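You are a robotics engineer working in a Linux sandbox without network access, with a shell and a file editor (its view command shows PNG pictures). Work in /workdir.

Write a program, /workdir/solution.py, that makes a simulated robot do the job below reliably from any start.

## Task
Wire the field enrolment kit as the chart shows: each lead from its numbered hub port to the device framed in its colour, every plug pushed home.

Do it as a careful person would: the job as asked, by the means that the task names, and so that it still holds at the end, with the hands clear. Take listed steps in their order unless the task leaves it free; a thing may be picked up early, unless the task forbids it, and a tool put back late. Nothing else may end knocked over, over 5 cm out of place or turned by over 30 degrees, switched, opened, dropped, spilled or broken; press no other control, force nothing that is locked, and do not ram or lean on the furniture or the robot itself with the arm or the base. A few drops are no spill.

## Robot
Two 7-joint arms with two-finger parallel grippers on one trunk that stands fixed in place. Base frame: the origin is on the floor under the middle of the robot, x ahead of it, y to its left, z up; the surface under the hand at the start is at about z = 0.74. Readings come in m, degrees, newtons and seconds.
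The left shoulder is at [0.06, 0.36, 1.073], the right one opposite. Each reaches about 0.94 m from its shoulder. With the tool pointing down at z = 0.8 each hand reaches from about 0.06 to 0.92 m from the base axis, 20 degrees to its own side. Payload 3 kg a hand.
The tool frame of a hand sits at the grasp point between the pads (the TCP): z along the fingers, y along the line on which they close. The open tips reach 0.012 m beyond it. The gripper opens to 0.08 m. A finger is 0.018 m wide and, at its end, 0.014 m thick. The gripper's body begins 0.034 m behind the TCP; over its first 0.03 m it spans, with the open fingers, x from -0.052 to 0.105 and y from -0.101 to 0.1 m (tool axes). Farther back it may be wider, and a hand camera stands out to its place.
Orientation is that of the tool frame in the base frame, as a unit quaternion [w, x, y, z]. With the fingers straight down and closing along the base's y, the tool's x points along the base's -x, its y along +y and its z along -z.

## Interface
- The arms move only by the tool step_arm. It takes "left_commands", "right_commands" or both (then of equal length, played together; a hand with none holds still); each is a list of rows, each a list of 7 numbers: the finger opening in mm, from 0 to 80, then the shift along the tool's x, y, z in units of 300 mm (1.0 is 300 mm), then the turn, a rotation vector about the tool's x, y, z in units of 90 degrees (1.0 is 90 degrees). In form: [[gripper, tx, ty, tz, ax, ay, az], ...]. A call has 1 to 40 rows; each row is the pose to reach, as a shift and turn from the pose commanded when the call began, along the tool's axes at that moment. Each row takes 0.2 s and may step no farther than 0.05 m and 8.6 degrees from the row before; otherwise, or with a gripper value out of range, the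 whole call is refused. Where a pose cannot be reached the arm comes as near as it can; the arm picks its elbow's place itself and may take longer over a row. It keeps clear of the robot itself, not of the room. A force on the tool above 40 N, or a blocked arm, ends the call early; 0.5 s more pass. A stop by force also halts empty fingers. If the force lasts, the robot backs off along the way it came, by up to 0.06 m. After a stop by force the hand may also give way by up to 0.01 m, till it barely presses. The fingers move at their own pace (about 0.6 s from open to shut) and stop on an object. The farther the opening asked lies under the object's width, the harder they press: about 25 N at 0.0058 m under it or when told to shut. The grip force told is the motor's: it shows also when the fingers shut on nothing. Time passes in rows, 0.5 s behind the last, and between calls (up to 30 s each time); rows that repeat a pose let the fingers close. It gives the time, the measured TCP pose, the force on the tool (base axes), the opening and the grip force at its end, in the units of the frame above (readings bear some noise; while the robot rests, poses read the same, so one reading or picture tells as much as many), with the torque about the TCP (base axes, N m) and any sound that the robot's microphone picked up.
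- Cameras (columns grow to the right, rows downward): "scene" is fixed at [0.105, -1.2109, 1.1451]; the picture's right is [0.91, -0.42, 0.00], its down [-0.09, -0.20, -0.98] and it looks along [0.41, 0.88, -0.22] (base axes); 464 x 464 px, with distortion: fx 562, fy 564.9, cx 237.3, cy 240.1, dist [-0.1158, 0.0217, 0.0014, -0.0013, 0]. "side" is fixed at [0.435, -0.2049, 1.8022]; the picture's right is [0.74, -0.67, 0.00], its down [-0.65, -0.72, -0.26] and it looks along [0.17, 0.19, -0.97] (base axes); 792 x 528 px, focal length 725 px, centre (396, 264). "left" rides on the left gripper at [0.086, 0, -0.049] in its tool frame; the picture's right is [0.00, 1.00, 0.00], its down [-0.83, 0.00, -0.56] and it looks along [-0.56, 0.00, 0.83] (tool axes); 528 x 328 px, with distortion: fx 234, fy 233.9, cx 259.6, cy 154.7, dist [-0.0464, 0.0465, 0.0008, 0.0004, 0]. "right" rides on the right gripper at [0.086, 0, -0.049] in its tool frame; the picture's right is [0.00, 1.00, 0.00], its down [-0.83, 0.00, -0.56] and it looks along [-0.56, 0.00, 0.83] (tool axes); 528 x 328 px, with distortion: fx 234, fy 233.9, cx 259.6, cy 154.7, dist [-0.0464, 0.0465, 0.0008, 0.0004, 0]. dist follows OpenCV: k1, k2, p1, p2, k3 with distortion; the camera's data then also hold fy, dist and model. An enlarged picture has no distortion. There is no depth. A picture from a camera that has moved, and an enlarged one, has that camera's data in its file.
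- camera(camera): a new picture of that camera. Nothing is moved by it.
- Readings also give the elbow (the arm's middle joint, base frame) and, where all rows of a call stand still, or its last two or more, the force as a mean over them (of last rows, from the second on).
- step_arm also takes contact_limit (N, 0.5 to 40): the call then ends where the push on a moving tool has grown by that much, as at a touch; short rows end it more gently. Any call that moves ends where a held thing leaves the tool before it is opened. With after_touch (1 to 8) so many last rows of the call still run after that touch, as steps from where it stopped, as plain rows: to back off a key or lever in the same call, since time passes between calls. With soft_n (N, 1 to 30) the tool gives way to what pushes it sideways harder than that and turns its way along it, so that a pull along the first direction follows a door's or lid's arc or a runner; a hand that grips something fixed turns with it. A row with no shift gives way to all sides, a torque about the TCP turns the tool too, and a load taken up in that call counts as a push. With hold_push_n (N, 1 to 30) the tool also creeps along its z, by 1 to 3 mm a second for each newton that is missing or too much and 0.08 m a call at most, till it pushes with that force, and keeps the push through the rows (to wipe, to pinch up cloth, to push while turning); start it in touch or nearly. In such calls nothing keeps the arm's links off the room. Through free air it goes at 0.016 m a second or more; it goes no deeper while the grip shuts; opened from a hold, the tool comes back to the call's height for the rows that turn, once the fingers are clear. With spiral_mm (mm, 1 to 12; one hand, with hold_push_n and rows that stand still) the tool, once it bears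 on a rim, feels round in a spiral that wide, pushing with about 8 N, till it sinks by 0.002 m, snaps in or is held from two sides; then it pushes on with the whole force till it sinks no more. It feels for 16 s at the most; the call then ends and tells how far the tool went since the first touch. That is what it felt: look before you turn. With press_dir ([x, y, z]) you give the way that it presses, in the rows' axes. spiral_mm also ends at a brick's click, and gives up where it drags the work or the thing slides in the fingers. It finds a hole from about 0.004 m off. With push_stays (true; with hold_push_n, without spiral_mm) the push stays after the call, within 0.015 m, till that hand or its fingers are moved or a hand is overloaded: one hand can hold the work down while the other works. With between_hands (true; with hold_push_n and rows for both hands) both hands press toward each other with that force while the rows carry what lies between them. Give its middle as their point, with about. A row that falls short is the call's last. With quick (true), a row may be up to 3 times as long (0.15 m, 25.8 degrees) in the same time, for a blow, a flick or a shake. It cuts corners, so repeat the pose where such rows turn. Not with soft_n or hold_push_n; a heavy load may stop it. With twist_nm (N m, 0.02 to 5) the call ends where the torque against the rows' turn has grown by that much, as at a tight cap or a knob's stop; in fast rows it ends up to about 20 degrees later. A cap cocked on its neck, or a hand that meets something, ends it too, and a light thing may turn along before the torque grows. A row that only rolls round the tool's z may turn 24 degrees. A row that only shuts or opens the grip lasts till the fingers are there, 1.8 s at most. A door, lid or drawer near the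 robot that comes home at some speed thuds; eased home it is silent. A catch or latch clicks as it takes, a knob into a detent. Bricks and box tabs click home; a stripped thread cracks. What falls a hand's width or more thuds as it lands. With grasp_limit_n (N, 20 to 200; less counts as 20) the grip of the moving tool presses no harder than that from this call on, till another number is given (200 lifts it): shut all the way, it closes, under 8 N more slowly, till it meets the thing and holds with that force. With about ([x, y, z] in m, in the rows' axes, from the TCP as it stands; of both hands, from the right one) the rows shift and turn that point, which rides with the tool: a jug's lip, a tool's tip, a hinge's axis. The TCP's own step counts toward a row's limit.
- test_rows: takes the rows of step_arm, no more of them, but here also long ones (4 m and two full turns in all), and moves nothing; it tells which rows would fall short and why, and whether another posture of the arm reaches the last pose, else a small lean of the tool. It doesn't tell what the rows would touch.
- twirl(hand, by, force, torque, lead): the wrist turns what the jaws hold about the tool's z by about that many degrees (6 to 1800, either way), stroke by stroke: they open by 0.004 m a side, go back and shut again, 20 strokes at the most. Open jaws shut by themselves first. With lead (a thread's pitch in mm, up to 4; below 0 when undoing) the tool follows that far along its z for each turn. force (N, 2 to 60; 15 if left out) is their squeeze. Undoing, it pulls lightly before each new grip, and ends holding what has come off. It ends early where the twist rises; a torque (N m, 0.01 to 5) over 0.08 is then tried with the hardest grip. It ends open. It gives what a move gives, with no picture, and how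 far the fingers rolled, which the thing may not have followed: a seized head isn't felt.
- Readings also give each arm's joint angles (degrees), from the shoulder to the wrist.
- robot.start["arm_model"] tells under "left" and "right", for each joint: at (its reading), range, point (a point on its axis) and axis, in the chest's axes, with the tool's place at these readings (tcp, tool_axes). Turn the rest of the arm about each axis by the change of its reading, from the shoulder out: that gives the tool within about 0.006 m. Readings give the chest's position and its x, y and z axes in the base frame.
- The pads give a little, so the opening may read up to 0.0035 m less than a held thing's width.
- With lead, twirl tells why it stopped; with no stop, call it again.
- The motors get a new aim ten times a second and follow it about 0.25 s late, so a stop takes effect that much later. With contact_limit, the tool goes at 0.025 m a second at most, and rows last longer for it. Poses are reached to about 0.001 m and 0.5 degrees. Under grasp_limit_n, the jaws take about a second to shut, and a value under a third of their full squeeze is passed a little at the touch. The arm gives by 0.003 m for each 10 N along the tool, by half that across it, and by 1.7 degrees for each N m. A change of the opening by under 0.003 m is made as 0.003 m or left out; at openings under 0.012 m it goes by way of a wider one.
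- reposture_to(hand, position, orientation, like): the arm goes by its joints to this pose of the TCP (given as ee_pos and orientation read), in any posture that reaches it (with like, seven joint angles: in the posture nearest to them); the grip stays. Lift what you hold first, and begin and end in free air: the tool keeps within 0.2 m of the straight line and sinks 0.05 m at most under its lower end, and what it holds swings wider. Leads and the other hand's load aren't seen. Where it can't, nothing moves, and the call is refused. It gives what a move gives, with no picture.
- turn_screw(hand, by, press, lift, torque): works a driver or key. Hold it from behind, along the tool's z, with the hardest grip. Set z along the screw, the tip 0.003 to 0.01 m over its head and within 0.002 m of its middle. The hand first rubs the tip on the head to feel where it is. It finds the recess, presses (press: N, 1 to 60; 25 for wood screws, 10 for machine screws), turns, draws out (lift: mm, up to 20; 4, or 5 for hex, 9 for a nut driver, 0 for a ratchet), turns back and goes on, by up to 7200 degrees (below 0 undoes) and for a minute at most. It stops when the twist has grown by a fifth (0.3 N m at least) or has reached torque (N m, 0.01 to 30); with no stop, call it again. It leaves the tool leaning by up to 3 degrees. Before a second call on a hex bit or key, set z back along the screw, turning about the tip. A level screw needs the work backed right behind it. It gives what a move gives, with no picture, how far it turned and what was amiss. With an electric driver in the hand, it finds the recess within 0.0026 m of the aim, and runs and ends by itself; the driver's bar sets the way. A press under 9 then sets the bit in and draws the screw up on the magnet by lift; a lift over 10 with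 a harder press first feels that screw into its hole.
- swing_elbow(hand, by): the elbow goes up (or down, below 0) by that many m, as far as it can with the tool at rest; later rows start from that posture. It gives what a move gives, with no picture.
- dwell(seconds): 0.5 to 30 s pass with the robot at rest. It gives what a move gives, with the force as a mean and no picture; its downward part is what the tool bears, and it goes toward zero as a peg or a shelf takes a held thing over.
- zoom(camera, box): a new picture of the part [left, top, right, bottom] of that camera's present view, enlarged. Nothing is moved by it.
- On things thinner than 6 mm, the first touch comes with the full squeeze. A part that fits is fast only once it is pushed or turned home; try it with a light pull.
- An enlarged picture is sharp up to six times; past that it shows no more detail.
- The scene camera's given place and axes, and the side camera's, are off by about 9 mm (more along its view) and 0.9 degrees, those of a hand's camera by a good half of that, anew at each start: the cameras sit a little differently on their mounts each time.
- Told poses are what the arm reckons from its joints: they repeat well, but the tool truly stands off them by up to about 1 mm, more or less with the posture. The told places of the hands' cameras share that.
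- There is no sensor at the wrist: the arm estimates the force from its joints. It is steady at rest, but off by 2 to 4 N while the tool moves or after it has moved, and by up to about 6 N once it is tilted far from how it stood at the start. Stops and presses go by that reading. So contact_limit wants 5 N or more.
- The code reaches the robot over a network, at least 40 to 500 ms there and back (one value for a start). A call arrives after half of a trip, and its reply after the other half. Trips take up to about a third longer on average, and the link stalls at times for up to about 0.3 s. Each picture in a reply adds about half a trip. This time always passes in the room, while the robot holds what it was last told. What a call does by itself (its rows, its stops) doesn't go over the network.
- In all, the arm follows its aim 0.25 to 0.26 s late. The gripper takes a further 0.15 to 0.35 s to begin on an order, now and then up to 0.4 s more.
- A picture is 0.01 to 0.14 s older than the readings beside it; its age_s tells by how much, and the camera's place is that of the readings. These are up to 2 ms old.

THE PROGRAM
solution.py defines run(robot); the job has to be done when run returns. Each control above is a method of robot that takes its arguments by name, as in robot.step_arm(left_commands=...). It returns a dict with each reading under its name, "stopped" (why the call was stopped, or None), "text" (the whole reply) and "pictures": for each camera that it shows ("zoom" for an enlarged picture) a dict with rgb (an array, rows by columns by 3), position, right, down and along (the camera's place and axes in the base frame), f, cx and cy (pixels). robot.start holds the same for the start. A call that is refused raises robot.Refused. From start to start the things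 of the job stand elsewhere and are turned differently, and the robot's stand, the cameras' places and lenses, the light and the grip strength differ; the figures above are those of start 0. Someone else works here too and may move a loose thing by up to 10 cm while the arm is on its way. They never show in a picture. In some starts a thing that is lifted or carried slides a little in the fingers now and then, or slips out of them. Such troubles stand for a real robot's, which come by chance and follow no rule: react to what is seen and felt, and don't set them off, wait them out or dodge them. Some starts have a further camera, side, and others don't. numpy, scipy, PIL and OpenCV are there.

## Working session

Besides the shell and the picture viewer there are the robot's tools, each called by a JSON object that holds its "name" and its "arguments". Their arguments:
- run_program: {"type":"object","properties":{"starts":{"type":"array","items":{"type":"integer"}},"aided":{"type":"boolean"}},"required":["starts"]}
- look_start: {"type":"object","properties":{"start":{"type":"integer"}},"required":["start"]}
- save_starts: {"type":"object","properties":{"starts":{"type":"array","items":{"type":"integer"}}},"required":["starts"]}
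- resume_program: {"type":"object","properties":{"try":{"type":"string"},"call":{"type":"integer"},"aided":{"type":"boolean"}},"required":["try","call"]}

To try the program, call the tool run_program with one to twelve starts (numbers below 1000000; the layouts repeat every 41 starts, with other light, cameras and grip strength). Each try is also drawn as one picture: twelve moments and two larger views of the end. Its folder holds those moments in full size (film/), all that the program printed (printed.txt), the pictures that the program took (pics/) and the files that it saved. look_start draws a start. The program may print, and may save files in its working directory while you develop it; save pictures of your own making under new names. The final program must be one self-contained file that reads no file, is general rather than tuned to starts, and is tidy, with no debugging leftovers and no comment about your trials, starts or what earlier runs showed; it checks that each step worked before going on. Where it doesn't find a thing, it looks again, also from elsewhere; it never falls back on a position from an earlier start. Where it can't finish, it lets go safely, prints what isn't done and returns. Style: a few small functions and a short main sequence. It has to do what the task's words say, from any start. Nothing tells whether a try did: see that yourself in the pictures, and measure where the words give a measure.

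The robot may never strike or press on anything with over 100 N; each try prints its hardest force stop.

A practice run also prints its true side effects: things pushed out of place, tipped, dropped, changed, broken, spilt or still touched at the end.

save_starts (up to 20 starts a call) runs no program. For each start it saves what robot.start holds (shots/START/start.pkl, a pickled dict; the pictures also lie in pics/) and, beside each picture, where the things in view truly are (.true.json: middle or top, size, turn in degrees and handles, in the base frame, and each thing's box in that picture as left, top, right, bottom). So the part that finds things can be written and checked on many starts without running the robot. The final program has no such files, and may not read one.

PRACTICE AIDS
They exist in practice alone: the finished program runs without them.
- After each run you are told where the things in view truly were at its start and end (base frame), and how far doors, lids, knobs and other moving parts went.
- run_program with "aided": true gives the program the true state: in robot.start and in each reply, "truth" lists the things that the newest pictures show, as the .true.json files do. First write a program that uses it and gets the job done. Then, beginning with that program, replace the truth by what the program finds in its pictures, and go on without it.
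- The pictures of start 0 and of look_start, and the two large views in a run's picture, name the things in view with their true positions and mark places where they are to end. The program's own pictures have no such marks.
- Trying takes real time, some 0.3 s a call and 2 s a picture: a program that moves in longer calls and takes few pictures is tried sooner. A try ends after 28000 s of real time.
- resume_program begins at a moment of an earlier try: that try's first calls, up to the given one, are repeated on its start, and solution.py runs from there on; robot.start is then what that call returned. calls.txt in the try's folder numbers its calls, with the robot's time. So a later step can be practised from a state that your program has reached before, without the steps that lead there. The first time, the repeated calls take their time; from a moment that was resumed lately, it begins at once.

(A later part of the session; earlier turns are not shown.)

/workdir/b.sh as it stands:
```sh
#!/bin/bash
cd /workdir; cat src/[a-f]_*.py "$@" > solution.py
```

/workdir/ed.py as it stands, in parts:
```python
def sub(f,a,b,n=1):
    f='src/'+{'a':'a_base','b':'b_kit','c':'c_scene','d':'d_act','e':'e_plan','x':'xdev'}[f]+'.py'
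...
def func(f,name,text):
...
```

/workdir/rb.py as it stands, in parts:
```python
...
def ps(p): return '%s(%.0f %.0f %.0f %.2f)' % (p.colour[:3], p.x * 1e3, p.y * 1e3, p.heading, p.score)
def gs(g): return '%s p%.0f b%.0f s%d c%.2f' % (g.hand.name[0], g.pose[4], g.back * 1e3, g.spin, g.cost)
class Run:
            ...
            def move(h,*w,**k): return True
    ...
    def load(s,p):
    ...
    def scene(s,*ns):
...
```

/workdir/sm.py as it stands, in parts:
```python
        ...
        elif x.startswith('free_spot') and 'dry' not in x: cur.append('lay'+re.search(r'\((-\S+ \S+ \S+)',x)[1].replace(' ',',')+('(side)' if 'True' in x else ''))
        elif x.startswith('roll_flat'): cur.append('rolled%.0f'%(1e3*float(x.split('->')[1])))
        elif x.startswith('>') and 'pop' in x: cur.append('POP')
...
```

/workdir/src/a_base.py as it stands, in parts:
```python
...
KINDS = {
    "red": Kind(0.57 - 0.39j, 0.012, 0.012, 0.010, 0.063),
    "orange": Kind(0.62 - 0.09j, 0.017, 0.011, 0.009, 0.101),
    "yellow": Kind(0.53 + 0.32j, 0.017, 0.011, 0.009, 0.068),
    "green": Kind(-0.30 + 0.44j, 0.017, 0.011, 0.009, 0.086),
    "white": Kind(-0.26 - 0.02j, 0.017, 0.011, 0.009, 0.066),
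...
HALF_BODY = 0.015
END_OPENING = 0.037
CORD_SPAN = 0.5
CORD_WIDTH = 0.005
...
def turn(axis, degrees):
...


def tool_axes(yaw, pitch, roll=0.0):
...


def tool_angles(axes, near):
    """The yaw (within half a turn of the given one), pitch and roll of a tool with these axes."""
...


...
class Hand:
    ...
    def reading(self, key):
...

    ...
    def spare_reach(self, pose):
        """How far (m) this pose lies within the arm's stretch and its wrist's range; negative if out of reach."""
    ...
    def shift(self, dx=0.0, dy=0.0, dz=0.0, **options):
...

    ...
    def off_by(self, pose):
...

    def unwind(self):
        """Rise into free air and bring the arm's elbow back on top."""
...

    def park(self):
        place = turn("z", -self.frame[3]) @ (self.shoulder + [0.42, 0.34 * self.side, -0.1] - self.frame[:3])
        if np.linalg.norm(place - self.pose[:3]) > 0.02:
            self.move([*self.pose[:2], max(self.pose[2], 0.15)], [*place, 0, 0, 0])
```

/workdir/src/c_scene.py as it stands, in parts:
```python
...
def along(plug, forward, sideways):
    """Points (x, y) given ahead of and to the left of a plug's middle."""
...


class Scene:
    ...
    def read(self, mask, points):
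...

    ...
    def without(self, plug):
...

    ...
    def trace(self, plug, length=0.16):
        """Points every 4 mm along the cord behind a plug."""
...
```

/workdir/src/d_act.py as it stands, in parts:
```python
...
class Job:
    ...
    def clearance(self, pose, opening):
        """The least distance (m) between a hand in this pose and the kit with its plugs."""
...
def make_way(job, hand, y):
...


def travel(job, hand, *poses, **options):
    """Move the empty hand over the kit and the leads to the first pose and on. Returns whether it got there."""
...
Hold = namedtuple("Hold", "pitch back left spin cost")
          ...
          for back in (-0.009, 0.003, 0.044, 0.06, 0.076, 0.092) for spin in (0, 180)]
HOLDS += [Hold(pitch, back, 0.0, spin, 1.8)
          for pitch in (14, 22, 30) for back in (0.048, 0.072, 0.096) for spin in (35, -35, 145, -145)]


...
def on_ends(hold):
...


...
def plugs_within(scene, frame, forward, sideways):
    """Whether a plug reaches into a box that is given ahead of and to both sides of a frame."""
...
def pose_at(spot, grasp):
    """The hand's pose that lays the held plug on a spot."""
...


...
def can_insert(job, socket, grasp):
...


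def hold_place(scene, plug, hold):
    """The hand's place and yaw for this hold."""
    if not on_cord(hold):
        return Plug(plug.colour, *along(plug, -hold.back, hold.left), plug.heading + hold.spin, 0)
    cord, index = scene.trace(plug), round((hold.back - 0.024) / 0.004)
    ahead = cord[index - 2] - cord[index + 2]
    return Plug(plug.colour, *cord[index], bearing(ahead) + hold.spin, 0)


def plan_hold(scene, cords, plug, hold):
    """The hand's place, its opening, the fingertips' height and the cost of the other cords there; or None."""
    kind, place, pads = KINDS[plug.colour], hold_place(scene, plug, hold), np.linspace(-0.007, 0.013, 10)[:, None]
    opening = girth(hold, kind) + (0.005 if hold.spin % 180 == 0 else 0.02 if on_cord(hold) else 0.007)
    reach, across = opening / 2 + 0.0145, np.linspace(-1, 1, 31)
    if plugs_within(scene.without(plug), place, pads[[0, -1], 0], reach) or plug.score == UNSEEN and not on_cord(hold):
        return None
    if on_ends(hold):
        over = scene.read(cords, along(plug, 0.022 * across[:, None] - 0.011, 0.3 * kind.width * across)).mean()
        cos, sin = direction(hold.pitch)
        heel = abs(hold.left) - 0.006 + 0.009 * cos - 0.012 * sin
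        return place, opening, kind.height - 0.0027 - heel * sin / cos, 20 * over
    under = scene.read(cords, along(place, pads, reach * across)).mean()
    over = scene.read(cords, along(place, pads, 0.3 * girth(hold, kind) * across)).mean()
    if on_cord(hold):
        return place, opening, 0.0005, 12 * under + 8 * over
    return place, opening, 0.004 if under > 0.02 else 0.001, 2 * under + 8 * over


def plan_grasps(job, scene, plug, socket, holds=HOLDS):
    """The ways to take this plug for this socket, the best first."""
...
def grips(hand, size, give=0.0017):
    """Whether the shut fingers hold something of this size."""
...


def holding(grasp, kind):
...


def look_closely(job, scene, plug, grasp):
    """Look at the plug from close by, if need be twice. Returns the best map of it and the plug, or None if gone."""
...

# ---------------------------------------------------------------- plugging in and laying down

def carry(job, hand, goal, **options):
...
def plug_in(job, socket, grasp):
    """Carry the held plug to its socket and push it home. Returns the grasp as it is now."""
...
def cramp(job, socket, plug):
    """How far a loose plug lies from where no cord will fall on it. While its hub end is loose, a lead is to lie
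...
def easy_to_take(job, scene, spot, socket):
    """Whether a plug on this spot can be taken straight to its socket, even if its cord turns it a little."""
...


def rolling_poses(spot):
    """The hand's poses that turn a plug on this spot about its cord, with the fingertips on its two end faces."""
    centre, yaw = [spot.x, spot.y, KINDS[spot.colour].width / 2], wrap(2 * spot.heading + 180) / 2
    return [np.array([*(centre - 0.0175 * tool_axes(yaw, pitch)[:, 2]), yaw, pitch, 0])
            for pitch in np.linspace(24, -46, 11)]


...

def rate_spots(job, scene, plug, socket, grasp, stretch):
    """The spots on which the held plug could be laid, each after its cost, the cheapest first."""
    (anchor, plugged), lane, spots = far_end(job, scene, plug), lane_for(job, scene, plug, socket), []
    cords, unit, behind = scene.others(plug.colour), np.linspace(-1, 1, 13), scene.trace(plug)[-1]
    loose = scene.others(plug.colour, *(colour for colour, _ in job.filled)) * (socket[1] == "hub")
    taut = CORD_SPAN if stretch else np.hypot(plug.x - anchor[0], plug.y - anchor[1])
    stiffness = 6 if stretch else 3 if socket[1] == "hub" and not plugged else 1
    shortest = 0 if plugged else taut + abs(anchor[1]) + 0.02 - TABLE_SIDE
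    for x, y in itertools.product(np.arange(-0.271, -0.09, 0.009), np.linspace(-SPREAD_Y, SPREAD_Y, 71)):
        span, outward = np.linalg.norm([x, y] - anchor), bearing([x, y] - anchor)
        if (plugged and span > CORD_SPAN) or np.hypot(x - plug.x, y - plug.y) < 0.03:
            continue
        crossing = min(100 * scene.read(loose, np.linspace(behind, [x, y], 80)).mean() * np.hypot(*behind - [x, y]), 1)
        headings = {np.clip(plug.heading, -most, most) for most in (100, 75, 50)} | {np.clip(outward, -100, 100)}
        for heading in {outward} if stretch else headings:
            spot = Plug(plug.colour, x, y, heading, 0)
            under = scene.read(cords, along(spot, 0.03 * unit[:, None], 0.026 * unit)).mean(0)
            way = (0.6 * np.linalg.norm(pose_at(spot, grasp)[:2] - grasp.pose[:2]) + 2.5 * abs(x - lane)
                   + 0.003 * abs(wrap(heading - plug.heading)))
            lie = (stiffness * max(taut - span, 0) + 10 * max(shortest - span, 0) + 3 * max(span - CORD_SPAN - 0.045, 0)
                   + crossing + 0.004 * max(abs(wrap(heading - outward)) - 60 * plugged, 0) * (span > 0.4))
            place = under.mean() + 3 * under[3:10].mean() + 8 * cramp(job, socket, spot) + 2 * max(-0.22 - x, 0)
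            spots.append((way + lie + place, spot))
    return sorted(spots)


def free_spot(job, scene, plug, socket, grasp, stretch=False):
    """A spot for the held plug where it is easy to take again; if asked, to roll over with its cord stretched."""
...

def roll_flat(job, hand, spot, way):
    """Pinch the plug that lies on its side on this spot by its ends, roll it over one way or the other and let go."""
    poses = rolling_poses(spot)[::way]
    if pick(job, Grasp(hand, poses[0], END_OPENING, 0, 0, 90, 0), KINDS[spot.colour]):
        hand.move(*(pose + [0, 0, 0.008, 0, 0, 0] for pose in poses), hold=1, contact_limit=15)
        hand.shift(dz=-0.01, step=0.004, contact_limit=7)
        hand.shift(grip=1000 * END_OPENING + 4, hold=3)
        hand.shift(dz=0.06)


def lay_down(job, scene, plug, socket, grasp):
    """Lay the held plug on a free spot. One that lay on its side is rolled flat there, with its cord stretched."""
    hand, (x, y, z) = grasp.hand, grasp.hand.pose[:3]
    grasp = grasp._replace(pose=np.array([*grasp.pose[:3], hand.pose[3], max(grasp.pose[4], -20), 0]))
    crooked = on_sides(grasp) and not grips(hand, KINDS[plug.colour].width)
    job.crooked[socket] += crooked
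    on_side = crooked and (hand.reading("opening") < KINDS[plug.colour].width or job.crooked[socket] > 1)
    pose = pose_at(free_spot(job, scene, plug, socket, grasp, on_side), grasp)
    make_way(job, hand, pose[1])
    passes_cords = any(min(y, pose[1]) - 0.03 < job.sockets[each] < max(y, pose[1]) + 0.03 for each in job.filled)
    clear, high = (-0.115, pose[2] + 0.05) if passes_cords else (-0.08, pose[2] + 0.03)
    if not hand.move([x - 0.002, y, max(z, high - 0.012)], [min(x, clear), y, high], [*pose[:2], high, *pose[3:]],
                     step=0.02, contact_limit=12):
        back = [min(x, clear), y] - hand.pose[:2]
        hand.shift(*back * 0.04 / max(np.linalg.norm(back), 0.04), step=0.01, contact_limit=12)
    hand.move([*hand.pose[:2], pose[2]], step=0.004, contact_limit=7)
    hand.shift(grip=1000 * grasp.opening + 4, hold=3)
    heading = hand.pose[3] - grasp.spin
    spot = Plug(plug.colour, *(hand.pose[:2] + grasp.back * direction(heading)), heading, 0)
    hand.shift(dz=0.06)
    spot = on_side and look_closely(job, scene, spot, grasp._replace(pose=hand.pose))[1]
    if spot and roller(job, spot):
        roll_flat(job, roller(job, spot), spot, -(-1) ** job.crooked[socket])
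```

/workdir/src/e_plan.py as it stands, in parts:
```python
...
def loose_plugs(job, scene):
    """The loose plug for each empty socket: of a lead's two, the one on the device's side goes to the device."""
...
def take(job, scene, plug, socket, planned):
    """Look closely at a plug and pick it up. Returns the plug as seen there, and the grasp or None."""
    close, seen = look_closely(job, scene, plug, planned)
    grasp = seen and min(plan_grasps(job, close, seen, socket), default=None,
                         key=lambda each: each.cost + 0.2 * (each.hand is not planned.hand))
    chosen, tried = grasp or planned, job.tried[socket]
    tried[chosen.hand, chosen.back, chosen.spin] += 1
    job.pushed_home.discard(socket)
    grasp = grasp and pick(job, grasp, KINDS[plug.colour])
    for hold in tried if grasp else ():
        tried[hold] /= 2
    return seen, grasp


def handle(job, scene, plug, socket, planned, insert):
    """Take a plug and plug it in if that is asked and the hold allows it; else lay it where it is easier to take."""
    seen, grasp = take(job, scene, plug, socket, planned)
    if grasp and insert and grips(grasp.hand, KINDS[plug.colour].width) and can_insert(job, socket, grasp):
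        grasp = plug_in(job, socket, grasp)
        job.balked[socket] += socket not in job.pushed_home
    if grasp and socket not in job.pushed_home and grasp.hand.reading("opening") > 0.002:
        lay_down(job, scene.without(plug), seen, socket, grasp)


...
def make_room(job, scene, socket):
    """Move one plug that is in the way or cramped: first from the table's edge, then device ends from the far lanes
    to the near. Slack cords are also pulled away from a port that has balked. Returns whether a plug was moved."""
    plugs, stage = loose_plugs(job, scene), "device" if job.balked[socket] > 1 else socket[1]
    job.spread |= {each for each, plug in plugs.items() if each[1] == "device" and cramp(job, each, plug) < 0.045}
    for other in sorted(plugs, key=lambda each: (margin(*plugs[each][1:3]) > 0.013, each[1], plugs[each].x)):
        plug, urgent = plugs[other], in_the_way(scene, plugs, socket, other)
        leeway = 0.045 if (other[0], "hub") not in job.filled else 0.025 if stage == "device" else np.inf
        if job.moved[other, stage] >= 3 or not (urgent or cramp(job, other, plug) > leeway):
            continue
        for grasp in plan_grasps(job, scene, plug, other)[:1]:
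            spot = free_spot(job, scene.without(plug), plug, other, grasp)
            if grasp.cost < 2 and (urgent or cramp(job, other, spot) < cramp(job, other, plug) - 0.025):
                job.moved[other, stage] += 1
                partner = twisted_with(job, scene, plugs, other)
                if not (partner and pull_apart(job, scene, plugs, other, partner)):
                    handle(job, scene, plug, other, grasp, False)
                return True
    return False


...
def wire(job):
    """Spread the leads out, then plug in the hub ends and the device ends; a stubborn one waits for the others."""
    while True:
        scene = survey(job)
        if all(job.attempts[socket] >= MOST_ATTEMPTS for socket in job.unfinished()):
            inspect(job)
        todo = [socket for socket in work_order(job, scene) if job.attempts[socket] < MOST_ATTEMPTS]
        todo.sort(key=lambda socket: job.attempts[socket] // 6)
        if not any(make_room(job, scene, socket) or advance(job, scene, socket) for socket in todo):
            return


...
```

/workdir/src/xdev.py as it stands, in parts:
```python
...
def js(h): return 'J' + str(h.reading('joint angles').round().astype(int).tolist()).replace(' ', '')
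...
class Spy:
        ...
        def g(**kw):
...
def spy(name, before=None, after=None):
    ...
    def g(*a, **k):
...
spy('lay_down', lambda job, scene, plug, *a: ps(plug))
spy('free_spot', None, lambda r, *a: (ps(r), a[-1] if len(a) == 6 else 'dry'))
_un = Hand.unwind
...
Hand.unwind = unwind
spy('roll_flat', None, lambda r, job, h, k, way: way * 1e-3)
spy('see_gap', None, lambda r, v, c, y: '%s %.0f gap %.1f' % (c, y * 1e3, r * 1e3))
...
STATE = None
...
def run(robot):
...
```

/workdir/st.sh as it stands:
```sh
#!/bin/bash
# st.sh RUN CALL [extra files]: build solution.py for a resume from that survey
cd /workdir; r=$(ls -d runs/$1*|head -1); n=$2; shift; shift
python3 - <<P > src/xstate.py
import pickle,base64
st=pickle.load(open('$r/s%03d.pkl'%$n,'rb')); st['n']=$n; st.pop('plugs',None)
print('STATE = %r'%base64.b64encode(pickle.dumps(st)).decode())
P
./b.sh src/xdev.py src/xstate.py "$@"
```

```bash
cd /workdir; awk '/pick -> ok/{c++} c==1' runs/046_start11/log.txt | sed -E 's/\[([0-9]+) t=[0-9]+ r=[0-9]+\] +/\1 /; s/to \([^)]*\) at //; s/\.0//g' | cut -c1-110 | head -30; for s in 4 11 38 28; do echo == $s; grep -E "plug_in|turn_flat|  >|off . ([4-9]|[1-9][0-9]+)\." runs/046_start$s/log.txt | grep -v "heard\|contact_limit\|touch" | sed -E 's/\[([0-9]+) t=[0-9]+ r=[0-9]+\] +/\1 /; s/turn_flat.*/TF/; s/J\[.*//' | cut -c1-70 | tr '\n' ';'; echo; done
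```

```text
30 pick -> ok
31 l (-191.6 -46.4 121.8 -90.3 49 -0.1) F [-2. -0. -0.] op 19.3 
31 off l 2.1 J[-3,9,-30,147,48,68,-160]
32 off r 5.7 J[67,51,0,77,93,18,-108]
34 l (-264.8 347.2 35.3 103.9 13.9 0.1) F [-1. -1.  2.] op 19 
34 off l 0.7 J[-7,47,-45,126,62,22,5]
34 turn_flat -> ('J[-7,47,-45,126,62,22,5]', 'J[-21,6,-18,127,3,48,-41]')
35 l (-190.3 -45.9 120.9 -90 48.8 -0.4) F [-0. -0. -1.] op 19 
35 off l 0.8 J[-11,9,-22,147,47,67,-159]
36 off r 3.2 J[70,51,-4,78,96,20,-107]
37 r (-189.6 -77.8 134.8 89.9 54.7 0.1) F [ 1. -1.  2.] op 24.1 
37 off r 1.6 J[71,59,-5,68,91,20,-100]
39 r (-190 -77.7 134.7 90 54.7 0) F [-1. -1.  1.] op 12.9 
40 off l 0.8 J[-11,8,-22,147,47,67,-159]
41 off r 1.3 J[70,59,-4,68,90,19,-10]
43 l (-190.1 -44.9 123.3 -89.9 48.7 0.2) F [-1. -1. -1.] op 11.2 
45 off r -1 J[70,51,-4,78,95,20,-17]
47 l (-264.4 347.3 55 103.7 13.8 -0.1) F [ 2. -0.  1.] op 11.2 
47 off l 0.4 J[-6,44,-47,127,57,22,7]
47 turn_flat -> ('J[-6,44,-47,127,57,22,7]', 'J[6,9,-46,126,9,48,-45]')
47 lay_down pur(-266 353 104 10)
47 free_spot -> ('pur(-226 312 90 00)', np.True_)
48 l (-225.8 306.7 45 90.4 14.1 -0) F [-0.  0.  1.] op 11.2 
49 l (-225.4 306 19.4 90.4 14 -0) F [1. 1. 2.] op 11.2 STOP
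53 look_closely -> pur(-224 312 77 10)
53 pick l (-230.7 314 26 -13 24 0) b0 s90 c00
56 l (-230.4 313.6 25.9 -13.1 24.2 -0.1) F [-1.  1.  2.] op 37.2 
57 l (-230.6 314 26.1 -13.1 24 0.3) F [-1.  1.  1.] op 28.6 
== 4
56 TF;69 TF;69 plug_in ('purple', 'hub');79 plug_in -> True;123 TF;136 TF;136 plug_in ('blue', 'hub');146 plug_in -> True;162 > right hand out of reach, approached as far as the arm can: row 2;162 off r 4.3 ;164 TF;166 > right hand out of reach, approached as far as the arm can: row 2;167 > right hand out of reach, approached as far as the arm can: row 1;167 off r 40.1 ;171 > right hand out of reach, approached as far as the arm can: row 1;173 TF;173 plug_in ('green', 'device');183 plug_in -> True;
== 11
32 off r 5.7 ;34 TF;47 TF;58 > stopped in row 2 (left hand): the held thing left the tool; the c;102 TF;115 TF;115 plug_in ('blue', 'hub');125 plug_in -> True;152 TF;165 TF;165 plug_in ('green', 'device');177 > stopped in row 10 (left hand): it sank and bears again, or is he;180 plug_in -> True;
== 38
56 TF;69 TF;69 plug_in ('purple', 'hub');80 plug_in -> True;127 TF;140 TF;140 plug_in ('blue', 'hub');152 plug_in -> True;179 TF;192 TF;192 plug_in ('green', 'device');204 plug_in -> True;
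== 28
56 TF;69 TF;69 plug_in ('purple', 'hub');79 plug_in -> True;133 TF;146 TF;146 plug_in ('blue', 'hub');157 plug_in -> True;186 TF;199 TF;199 plug_in ('green', 'device');210 plug_in -> True;
```

```bash
cd /workdir && grep -E "^\[1(6[0-9]|7[0-2]) " runs/046_start4/log.txt | sed -E 's/\[([0-9]+) t=[0-9]+ r=[0-9]+\] +/\1 /; s/to \([^)]*\) at //; s/right hand out of reach, approached as far as the arm can//' | cut -c1-120 | head -12; for s in 4 11 38 28; do grep -A1 "op 24" runs/046_start$s/log.txt | grep off | sed -E 's/.*off //' | tr '\n' ' '; echo; done; python3 -c "
import pickle; print(pickle.load(open('shots/449/start.pkl','rb'))['arm_model']['right']['range'])"
```

```text
160 l (-282.3 251.0 15.1 92.2 14.1 -0.0) F [ 1. -2. -1.] op 16.2 
160 pick -> ok
161 l (-189.8 259.3 122.5 -89.7 48.8 0.2) F [ 1. -1.  0.] op 16.2 
161 off l 0.7 J[59,52,-68,122,94,94,-146]
162 > : row 22 (row 22: joint 1, 2 at its end (1 is at the shoulder); short by 0.005 m and 0.0 degr
162 off r 4.3 J[164,-99,-98,91,-76,31,-28]
164 l (-282.6 251.0 34.7 91.8 13.7 0.0) F [ 2. -0. -1.] op 16.2 
164 off l 0.5 J[92,60,-64,135,67,45,69]
164 turn_flat -> ('J[92,60,-64,135,67,45,69]', 'J[62,-47,-92,123,-53,67,-4]')
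165 l (-190.1 259.2 121.8 -89.7 48.9 -0.0) F [-0. -1. -1.] op 16.2 
165 off l 0.4 J[57,49,-66,122,92,92,-146]
166 > : row 22 (row 22: joint 1, 2 at its end (1 is at the shoulder); short by 0.005 m and 0.0 degr
l 1.2 J[8,24,-3,124,74,60,-141] l 0.5 J[14,24,-10,123,75,62,-142] l 0.6 J[19,27,-1,119,82,52,-137] r 40.1 J[164,-99,-98,91,-76,30,-28] 
r 1.6 J[71,59,-5,68,91,20,-100] r 1.0 J[67,60,2,66,84,17,-99] r 1.1 J[68,62,1,62,80,17,-93] 

l 0.8 J[21,19,-8,131,83,56,-143] l 0.9 J[144,-58,-112,130,21,6,-100] r 1.0 J[38,37,6,102,92,34,-127] 
[[-164.0, 164.0], [-99.0, 99.0], [-164.0, 164.0], [6.0, 174.0], [-164.0, 164.0], [-33.0, 179.0], [-209.0, 119.0]]
```

```bash
cd /workdir && python3 - <<'E'
from ed import *
import re
sub('a','END_OPENING = 0.037\n','NEAR_CORD = 0.1\n')
sub('a','''    def park(self):''','''    def travel(self, *poses, **options):
        """Move the empty hand over the kit and the leads to the first pose and on. Returns whether it got there."""
        goal = np.array(poses[0])
        for again in (False, True):
            if again or abs(self.reading("joint angles")[2]) > 70:
                self.unwind()
            height = max(0.125, min(self.pose[2], goal[2]))
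            self.move([*self.pose[:2], max(self.pose[2], height)], [*goal[:2], max(goal[2], height), *goal[3:]],
                      *poses, hold=1, **options)
            if self.off_by(poses[-1]) < 0.005:
                return True
        return False

    def park(self):''')
func('d','travel','''def travel(job, hand, pose, **options):
    make_way(job, hand, pose[1])
    return hand.travel(pose, **options)''')
sub('d','''HOLDS += [Hold(pitch, back, 0.0, spin, 1.8)
          for pitch in (14, 22, 30) for back in (0.048, 0.072, 0.096) for spin in (35, -35, 145, -145)]
''','''HOLDS += [Hold(pitch, back, 0.0, spin, 1.8 if back < NEAR_CORD else 2.5 + 4 * back) for pitch in (14, 22, 30)
          for back in (0.048, 0.072, 0.096, 0.124, 0.152, 0.18, 0.208, 0.236) for spin in (35, -35, 145, -145)]
''')
sub('d','cord, index = scene.trace(plug), round','cord, index = scene.trace(plug, hold.back), round')
sub('d','''        return None
    if on_ends(hold):''','''        return None
    if hold.back > NEAR_CORD and scene.read(scene.masks[plug.colour], along(place, 0.0, 0.003 * across)).max() < 0.4:
        return None
    if on_ends(hold):''')
sub('e','close, seen = look_closely(job, scene, plug, planned)','close, seen = look_closely(job, scene, plug, planned) if planned.back < NEAR_CORD else (scene, plug)')
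sub('e','''            if grasp.cost < 2 and (urgent or cramp(job, other, spot) < cramp(job, other, plug) - 0.025):
''','''            gains = urgent or cramp(job, other, spot) < cramp(job, other, plug) - 0.025
            if gains and (grasp.cost < 2 or grasp.back > NEAR_CORD and plug.x > -0.065):
''')
sub('e','todo.sort(key=lambda socket: job.attempts[socket] // 6)','todo.sort(key=lambda socket: (job.attempts[socket] // 12, socket[1] == "device", job.attempts[socket] // 6))')
func('e','handle','''def handle(job, scene, plug, socket, planned, insert):
    """Take a plug and plug it in if that is asked and the hold allows it; else lay it where it is easier to take."""
    seen, grasp = take(job, scene, plug, socket, planned)
    if grasp and insert and can_insert(job, socket, grasp) and hold_flat(job, socket, grasp):
        grasp = plug_in(job, socket, grasp)
        job.balked[socket] += socket not in job.pushed_home
    if grasp and socket not in job.pushed_home and grasp.hand.reading("opening") > 0.002:
        lay_down(job, scene.without(plug), seen, socket, grasp)''')
for n in ('rolling_poses','roller','roll_flat','meeting','turn_flat'): func('d',n,'')
sub('d','''# ---------------------------------------------------------------- plugging in and laying down
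''','''# ---------------------------------------------------------------- turning a plug that lay on its side

def meeting(grasp, kind, y):
    """The poses in which a hand holds out its plug at y, on its side and flat, and those in which its partner
    waits before the plug's tip, pinches it and turns it."""
    heading, lean, middle = -90 * grasp.hand.side, 42 - grasp.pose[4] / 2, np.array([-0.19, y, 0.12])
    axes, facing = turn("z", heading) @ turn("y", -lean), tool_axes(-heading, 90 - lean)
    offers = [[*middle + axes @ [-grasp.back, 0, grasp.pose[2] - size / 2], heading, grasp.pose[4] + lean, 0]
              for size in (kind.width, kind.height)]
    pinches = [[*middle + axes @ [HALF_BODY + gap, 0, 0], *tool_angles(facing @ turn("z", -share * heading), 0)]
               for gap, share in [(0.07, 0)] + [(0.0135, share) for share in np.linspace(0, 1, 13)]]
    return np.array(offers), np.array(pinches)


def quarter_turn(hand, kind, regrip, pinches):
    """The partner pinches the tip of the held plug and turns it while the hand's own fingers stand open round it."""
    helper, (wait, pinch, *turning) = hand.partner, pinches
    helper.move(wait, (wait + pinch) / 2, grip=24, hold=1)
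    helper.move(pinch, step=0.004, hold=1, contact_limit=8)
    if helper.off_by(pinch) < 0.004:
        helper.shift(grip=0, hold=1, touching=True, grasp_limit_n=60)
        if helper.reading("opening") > 0.002:
            hand.move(regrip, grip=1000 * kind.width + 12, hold=3)
            helper.move(*turning, hold=1)
            hand.shift(grip=0, hold=1, touching=True)
        helper.shift(grip=24, hold=3)
    helper.move(wait[:3])


def turn_flat(grasp, kind):
    """Take the held plug to where both hands reach it, turn it until it is held flat and come back."""
    hand, helper, start = grasp.hand, grasp.hand.partner, grasp.hand.pose
    for y in np.linspace(start[1], -hand.frame[1], 20):
        (offer, regrip), pinches = meeting(grasp, kind, y)
        if hand.spare_reach(offer) > 0.06 and helper.spare_reach(pinches[1]) > 0.09:
            break
    way = [start + [0, 0, 0.02, 0, 0, 0], np.array([min(start[0], -0.14), start[1], 0.08, *start[3:]])]
    helper.park()
    hand.move(*way, offer, hold=1, contact_limit=13)
    if hand.off_by(offer) < 0.004:
        helper.travel(pinches[0] + [0, 0.06 * helper.side, 0.04, 0, 0, 0], grip=24)
        for _ in range(2):
            if holding(grasp, kind) and not grips(hand, kind.width):
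                quarter_turn(hand, kind, regrip, pinches)
        helper.park()
    hand.move(*way[::-1], contact_limit=13)


def hold_flat(job, socket, grasp):
    """Whether the plug is held flat, if need be after turning it. One held across its edges is first taken anew."""
    hand, kind = grasp.hand, KINDS[socket[0]]
    if not grips(hand, kind.width):
        job.crooked[socket] += 1
        if hand.reading("opening") < kind.width or job.crooked[socket] > 1:
            turn_flat(grasp, kind)
    return grips(hand, kind.width)


# ---------------------------------------------------------------- plugging in and laying down
''')
sub('d','def rate_spots(job, scene, plug, socket, grasp, stretch):','def rate_spots(job, scene, plug, socket, grasp):')
sub('d','taut = CORD_SPAN if stretch else np.hypot','taut = np.hypot')
sub('d','stiffness = 6 if stretch else 3','stiffness = 3')
sub('d','for heading in {outward} if stretch else headings:','for heading in headings:')
func('d','free_spot','''def free_spot(job, scene, plug, socket, grasp):
    """A spot for the held plug where it is easy to take again."""
    best = (np.inf, plug)
    for cost, spot in rate_spots(job, scene, plug, socket, grasp):
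        if cost >= best[0]:
            break
        pose = pose_at(spot, grasp)
        if (grasp.hand.spare_reach(pose) > 0 and job.clearance(pose, grasp.opening) > 0.003
                and not plugs_within(scene, spot, (-0.036 - min(grasp.back, NEAR_CORD), 0.036), 0.032)):
            best = min(best, (cost + 0.8 * (not easy_to_take(job, scene, spot, socket)), spot))
    return best[1]''')
func('d','lay_down','''def lay_down(job, scene, plug, socket, grasp):
    """Lay the held plug on a free spot, or short of it if its cord catches."""
    hand, (x, y, z) = grasp.hand, grasp.hand.pose[:3]
    grasp = grasp._replace(pose=np.array([*grasp.pose[:3], hand.pose[3], max(grasp.pose[4], -20), 0]))
    pose = pose_at(free_spot(job, scene, plug, socket, grasp), grasp)
    make_way(job, hand, pose[1])
    passes_cords = any(min(y, pose[1]) - 0.03 < job.sockets[each] < max(y, pose[1]) + 0.03 for each in job.filled)
    clear, high = (-0.115, pose[2] + 0.05) if passes_cords else (-0.08, pose[2] + 0.03)
    if not hand.move([x - 0.002, y, max(z, high - 0.012)], [min(x, clear), y, high], [*pose[:2], high, *pose[3:]],
                     step=0.02, contact_limit=12):
        back = [min(x, clear), y] - hand.pose[:2]
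        hand.shift(*back * 0.04 / max(np.linalg.norm(back), 0.04), step=0.01, contact_limit=12)
    hand.move([*hand.pose[:2], pose[2]], step=0.004, contact_limit=7)
    hand.shift(grip=1000 * grasp.opening + 4, hold=3)
    hand.shift(dz=0.06)''')
s=open('src/d_act.py').read(); open('src/d_act.py','w').write(re.sub(r'\n{4,}','\n\n\n',s))
sub('x',"spy('roll_flat', None, lambda r, job, h, k, way: way * 1e-3)","spy('turn_flat', None, lambda r, g, k: '%.4f' % g.hand.reading('opening'))\nspy('quarter_turn', None, lambda r, h, *a: (js(h), js(h.partner)))")
sub('x',"(ps(r), a[-1] if len(a) == 6 else 'dry')","(ps(r), '' if _inspect.stack()[2].function == 'lay_down' else 'dry')")
E
sed -i "s/x.startswith('roll_flat')/x.startswith('turn_flat')/; s/'rolled%/'TURNED%/" sm.py
cat > t1.py <<'E'
from rb import *
r=Run('044_start449'); k=('white','hub')
for ns in [(142,144,150),(246,249,252),(332,334,337),(392,397,400),(449,451,454),(693,698,701)]:
    sc=r.scene(*ns); P=loose_plugs(r.job,sc); G=plan_grasps(r.job,sc,P[k],k)
    print(ns[-1],r.call[ns[-1]],ps(P[k]),[gs(g) for g in G[:2]],G and (G[0].pose[:2].round(3),ps(s:=free_spot(r.job,sc.without(P[k]),P[k],k,G[0])),pose_at(s,G[0])[:2].round(3)))
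r=Run('044_start428'); k=('green','hub')
sc=r.scene(885,887,890); P=loose_plugs(r.job,sc); print([gs(g) for g in plan_grasps(r.job,sc,P[k],k)[:2]])
E
python3 t1.py; echo "LIMIT = 420" > src/xlim.py; ./st.sh 044_start449 212 src/xlim.py; cp -r src src_v12
```

```text
150 121 whi(-32 305 90 0.83) ['l p25 b0 s-90 c2.77', 'l p20 b0 s-90 c2.82'] (array([-0.04 ,  0.305]), 'whi(-100 416 90 0.00)', array([-0.108,  0.416]))
252 212 whi(-23 72 69 0.96) ['r p22 b208 s-35 c4.55', 'l p22 b208 s-35 c4.56'] (array([-0.085, -0.126]), 'whi(-172 -45 86 0.00)', array([-0.186, -0.252]))
337 292 whi(-22 71 70 0.98) ['r p30 b124 s-35 c2.98', 'l p30 b124 s-35 c2.98'] (array([-0.061, -0.047]), 'whi(-91 163 50 0.00)', array([-0.171,  0.068]))
400 352 whi(-21 73 72 0.98) ['r p14 b152 s-35 c3.06', 'l p14 b152 s-35 c3.07'] (array([-0.074, -0.069]), 'whi(-109 15 79 0.00)', array([-0.138, -0.134]))
454 404 whi(-21 73 71 0.89) ['r p14 b236 s35 c4.81', 'r p22 b236 s35 c4.81'] (array([-0.111, -0.146]), 'whi(-109 45 71 0.00)', array([-0.186, -0.179]))
701 642 whi(-30 37 50 0.95) ['l p14 b180 s-145 c3.59', 'l p22 b180 s-145 c3.60'] (array([-0.149, -0.098]), 'whi(-136 -15 50 0.00)', array([-0.252, -0.153]))
[]
```

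```bash
cd /workdir && cat > ms.py <<'E'
"""ms.py RUN:CALL ... : one dev build that resumes any of these moments"""
import sys,pickle,base64,os
S={}
for a in sys.argv[1:]:
    r,n=a.split(':'); n=int(n); st=pickle.load(open('runs/%s/s%03d.pkl'%(r,n),'rb')); st['n']=n; st.pop('plugs',None)
    t=[float(l.split()[1]) for l in open('runs/%s/calls.txt'%r) if l.split()[0]==str(n)][0]
    S[t]=base64.b64encode(pickle.dumps(st)).decode()
open('src/xstate.py','w').write('STATES=%r\n_run2=run\ndef run(robot):\n    global STATE\n    STATE=STATES[min(STATES,key=lambda t:abs(t-robot.start["t"]))]\n    _run2(robot)\n'%S)
os.system('./b.sh src/xdev.py src/xstate.py src/xlim.py')
E
echo "LIMIT = 900" > src/xlim.py; python3 ms.py 044_start449:212 044_start428:195 044_start437:668; python3 -c "import solution"
```

```text
(no output)
```

{"name": "resume_program", "arguments": {"try": "044_start449", "call": 212, "aided": true}}

```text
start 449: the program ran to its end; ended at 882 s after 154 calls; force stops 0; side effects: none; picture: runs/047_start449/film.png
truly, at the start (base frame, m): red lead middle [0.467, -0.049, 0.743]; red plug middle [0.492, 0.222, 0.746], turned -4.0 degrees; red plug middle [0.45, -0.321, 0.746], turned 175.0 degrees; green lead middle [0.392, 0.019, 0.743]; green plug middle [0.385, 0.291, 0.745], turned 1.0 degrees; green plug middle [0.398, -0.254, 0.745], turned -179.0 degrees; orange lead middle [0.563, 0.05, 0.743]; orange plug middle [0.562, 0.322, 0.745], turned 0.0 degrees; orange plug middle [0.563, -0.223, 0.745], turned 180.0 degrees; yellow lead middle [0.618, 0.147, 0.743]; yellow plug middle [0.578, 0.41, 0.745], turned -4.0 degrees; yellow plug middle [0.619, -0.112, 0.745], turned 156.0 degrees; white lead middle [0.669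, 0.08, 0.743]; white plug middle [0.652, 0.351, 0.745], turned 1.0 degrees; white plug middle [0.664, -0.192, 0.745], turned 171.0 degrees; blue lead middle [0.596, 0.05, 0.744]
truly, at the end (base frame, m): red lead middle [0.502, 0.316, 0.75]; red plug middle [0.501, 0.564, 0.746], turned -16.0 degrees; red plug middle [0.668, 0.164, 0.78], turned -90.0 degrees; green lead middle [0.406, 0.296, 0.743]; green plug middle [0.414, 0.568, 0.745], turned -1.0 degrees; green plug middle [0.397, 0.023, 0.745], turned 178.0 degrees; orange lead middle [0.553, 0.313, 0.75]; orange plug middle [0.557, 0.576, 0.745], turned 1.0 degrees; orange plug middle [0.669, 0.126, 0.78], turned -90.0 degrees; yellow lead middle [0.59, -0.203, 0.743]; yellow plug middle [0.6, 0.069, 0.745], turned -2.0 degrees; yellow plug middle [0.585, -0.474, 0.745], turned -176.0 degrees; white lead middle [0.524, -0.104, 0.75]; white plug middle [0.669, 0.087, 0.78], turned -90.0 degrees; white plug middle [0.474, -0.366, 0.745], turned 177.0 degrees; blue lead middle [0.582, -0.231, 0.744]
DONE [('white', 'hub'), ('green', 'hub'), ('yellow', 'hub'), ('purple', 'hub'), ('blue', 'hub'), ('white', 'device'), ('blue', 'device'), ('yellow', 'device'), ('orange', 'device'), ('red', 'device'), ('green', 'device'), ('purple', 'device')]
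```

{"name": "resume_program", "arguments": {"try": "044_start437", "call": 668, "aided": true}}

```text
start 437: the program ran to its end; ended at 1503 s after 1 calls; force stops 1, the hardest at 40 N; side effects: none; picture: runs/048_start437/film.png
truly, at the start (base frame, m): red lead middle [0.549, 0.05, 0.743]; red plug middle [0.549, 0.323, 0.746], turned 0.0 degrees; red plug middle [0.549, -0.223, 0.746], turned 180.0 degrees; green lead middle [0.504, 0.154, 0.743]; green plug middle [0.522, 0.426, 0.745], turned -4.0 degrees; green plug middle [0.487, -0.118, 0.745], turned 176.0 degrees; orange lead middle [0.648, 0.129, 0.743]; orange plug middle [0.693, 0.397, 0.745], turned -4.0 degrees; orange plug middle [0.605, -0.14, 0.745], turned 168.0 degrees; yellow lead middle [0.671, 0.106, 0.747]; yellow plug middle [0.626, 0.373, 0.746], turned 3.0 degrees; yellow plug middle [0.716, -0.161, 0.745], turned -177.0 degrees; white lead middle [0.691, 0.007, 0.743]; white plug middle [0.664, 0.273, 0.747], turned 20.0 degrees; white plug middle [0.705, -0.262, 0.745], turned -175.0 degrees; blue lead middle [0.621, -0.038, 0.743]
truly, at the end (base frame, m): red lead middle [0.567, 0.315, 0.749]; red plug middle [0.568, 0.567, 0.746], turned -8.0 degrees; red plug middle [0.719, 0.164, 0.78], turned -90.0 degrees; green lead middle [0.559, 0.231, 0.751]; green plug middle [0.507, 0.49, 0.745], turned -1.0 degrees; green plug middle [0.719, 0.05, 0.78], turned -90.0 degrees; orange lead middle [0.616, 0.322, 0.749]; orange plug middle [0.634, 0.587, 0.745], turned -10.0 degrees; orange plug middle [0.719, 0.126, 0.781], turned -90.0 degrees; yellow lead middle [0.569, -0.12, 0.752]; yellow plug middle [0.719, 0.012, 0.78], turned -91.0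 degrees; yellow plug middle [0.534, -0.339, 0.75], turned -119.0 degrees; white lead middle [0.588, -0.101, 0.753]; white plug middle [0.719, 0.088, 0.779], turned -90.0 degrees; white plug middle [0.587, -0.364, 0.745], turned -169.0 degrees; blue lead middle [0.574, -0.219, 0.75]
DONE [('white', 'device'), ('orange', 'device'), ('blue', 'device'), ('yellow', 'device'), ('red', 'device'), ('green', 'device'), ('purple', 'device')]
```

{"name": "resume_program", "arguments": {"try": "044_start428", "call": 195, "aided": true}}

```text
start 428: the program ran to its end; ended at 731 s after 114 calls; force stops 0; side effects: none; picture: runs/049_start428/film.png
truly, at the start (base frame, m): red lead middle [0.498, -0.038, 0.743]; red plug middle [0.505, 0.234, 0.746], turned -1.0 degrees; red plug middle [0.491, -0.311, 0.746], turned 179.0 degrees; green lead middle [0.4, -0.037, 0.743]; green plug middle [0.392, 0.235, 0.745], turned 2.0 degrees; green plug middle [0.408, -0.31, 0.745], turned -178.0 degrees; orange lead middle [0.599, 0.127, 0.743]; orange plug middle [0.631, 0.398, 0.745], turned -6.0 degrees; orange plug middle [0.569, -0.144, 0.745], turned 174.0 degrees; yellow lead middle [0.52, 0.044, 0.743]; yellow plug middle [0.515, 0.317, 0.745], turned 1.0 degrees; yellow plug middle [0.524, -0.228, 0.745], turned -179.0 degrees; white lead middle [0.622, 0.136, 0.743]; white plug middle [0.584, 0.405, 0.745], turned 2.0 degrees; white plug middle [0.652, -0.134, 0.745], turned -173.0 degrees; blue lead middle [0.591, 0.065, 0.746]
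truly, at the end (base frame, m): red lead middle [0.506, 0.317, 0.75]; red plug middle [0.508, 0.566, 0.746], turned -15.0 degrees; red plug middle [0.668, 0.164, 0.78], turned -90.0 degrees; green lead middle [0.41, 0.297, 0.743]; green plug middle [0.414, 0.569, 0.745], turned -1.0 degrees; green plug middle [0.404, 0.024, 0.745], turned 179.0 degrees; orange lead middle [0.567, 0.327, 0.75]; orange plug middle [0.581, 0.592, 0.745], turned -6.0 degrees; orange plug middle [0.669, 0.126, 0.78], turned -90.0 degrees; yellow lead middle [0.49, -0.198, 0.743]; yellow plug middle [0.48, 0.074, 0.745], turned 4.0 degrees; yellow plug middle [0.485, -0.471, 0.745], turned 178.0 degrees; white lead middle [0.571, -0.198, 0.743]; white plug middle [0.517, 0.067, 0.745], turned 19.0 degrees; white plug middle [0.584, -0.47, 0.745], turned 180.0 degrees; blue lead middle [0.519, -0.203, 0.751]
DONE [('orange', 'hub'), ('white', 'hub'), ('green', 'hub'), ('yellow', 'hub'), ('purple', 'hub'), ('white', 'device'), ('blue', 'device'), ('yellow', 'device'), ('orange', 'device'), ('red', 'device'), ('green', 'device'), ('purple', 'device')]
```

```bash
cd /workdir; for r in $(ls runs | tail -3); do python3 sm.py $r | cut -c1-130; done
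```

```text
== runs/047_start449 8 attempts; real 968 s
   221 blu(-47 33 69) hub A r p14 b208 s35 MISS0.0
   235 blu(-48 32 69) hub A l p22 b180 s-145 MISS0.0
   249 whi(-20 68 63) hub A r p14 b152 s-35 op2.2 lay-172,-45,86
   265 blu(-62 20 71) hub A r p14 b236 s35 op2.5 lay-163,-45,90
   281 blu(-164 -579 -110) dev A r p14 b0 s138 op14.5 lay-172,-490,-100
   298 red(-219 -70 -91) hub  l p14 b6 s0 op11.2 h-0.2/2 IN
   321 ora(-122 -23 -90) hub  l p14 b6 s0 op16.3 h-0.2/0 IN
   344 whi(-71 -111 34) hub  l p14 b6 s0 op16.5 h2.8/-7 h0.3/0 IN
== runs/048_start437 0 attempts; real 1872 s
== runs/049_start428 5 attempts; real 916 s
   203 blu(-93 68 78) hub  r p22 b0 s-25 op12.4 lay-127,89,87
   222 blu(-130 87 65) hub  r p14 b6 s0 op12.4 TURNED14 h0.0/-1 IN
   258 ora(-99 -25 -101) hub  l p25 b0 s90 op29.0 lay-118,0,-92
   275 ora(-116 1 -94) hub  l p25 b0 s90 op28.8 lay-118,30,-92
   292 ora(-116 30 -93) hub  l p14 b6 s0 op16.4 h0.5/-1 IN
```

```bash
cd /workdir && ls && cat b.sh && wc -l src/*.py && ls -d runs/* 2>/dev/null | tail -5
```

```text
__pycache__
b.sh
base0.py
base1.py
cal0.pkl
cal0.py
col0.py
cols.pkl
dv.py
e1.py
e9.py
ed.py
ends.py
fin.py
held.pkl
held0.pkl
kit0.pkl
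kit0.py
lg.sh
lib0.py
log.txt
miss.pkl
mont.py
ms.py
pairs.py
pics
pk.py
pm.py
rb.py
runs
shots
sm.py
solution.py
solution_v11.py
src
src_v1
src_v10
src_v11
src_v12
src_v2
src_v3
src_v4
src_v5
src_v6
src_v7
src_v8
src_v9
st.sh
start0
sv.py
t1.py
t2.py
t_aside.py
t_cl.py
t_cmp.py
t_col.py
t_col2.py
t_cov2.py
t_cover.py
t_cpl.py
t_det.py
t_dev.py
t_drag.py
t_first.py
t_flip.py
t_gl.py
t_held.py
t_held2.py
t_held3.py
t_held4.py
t_held5.py
t_held6.py
t_held7.py
t_home.py
t_home2.py
t_home3.py
t_hub.py
t_in.py
t_ins.py
t_lies.py
t_look.py
t_map.py
t_mask.py
t_miss.py
t_one.py
t_op.py
t_pk.py
t_plan.py
t_reach.py
t_slide.py
t_smoke.py
t_spread.py
t_why.py
tab.py
v
#!/bin/bash
cd /workdir; cat src/[a-f]_*.py "$@" > solution.py
  233 src/a_base.py
  188 src/b_kit.py
  206 src/c_scene.py
  503 src/d_act.py
  177 src/e_plan.py
   25 src/exp1.py
   35 src/exp2.py
   30 src/exp3.py
    7 src/exp4.py
   18 src/exp5.py
   36 src/exp6.py
   26 src/exp7.py
    1 src/m_rake.py
  109 src/xdev.py
   12 src/xexp.py
    1 src/xlim.py
    6 src/xstate.py
 1613 total
runs/046_start38
runs/046_start4
runs/047_start449
runs/048_start437
runs/049_start428
```

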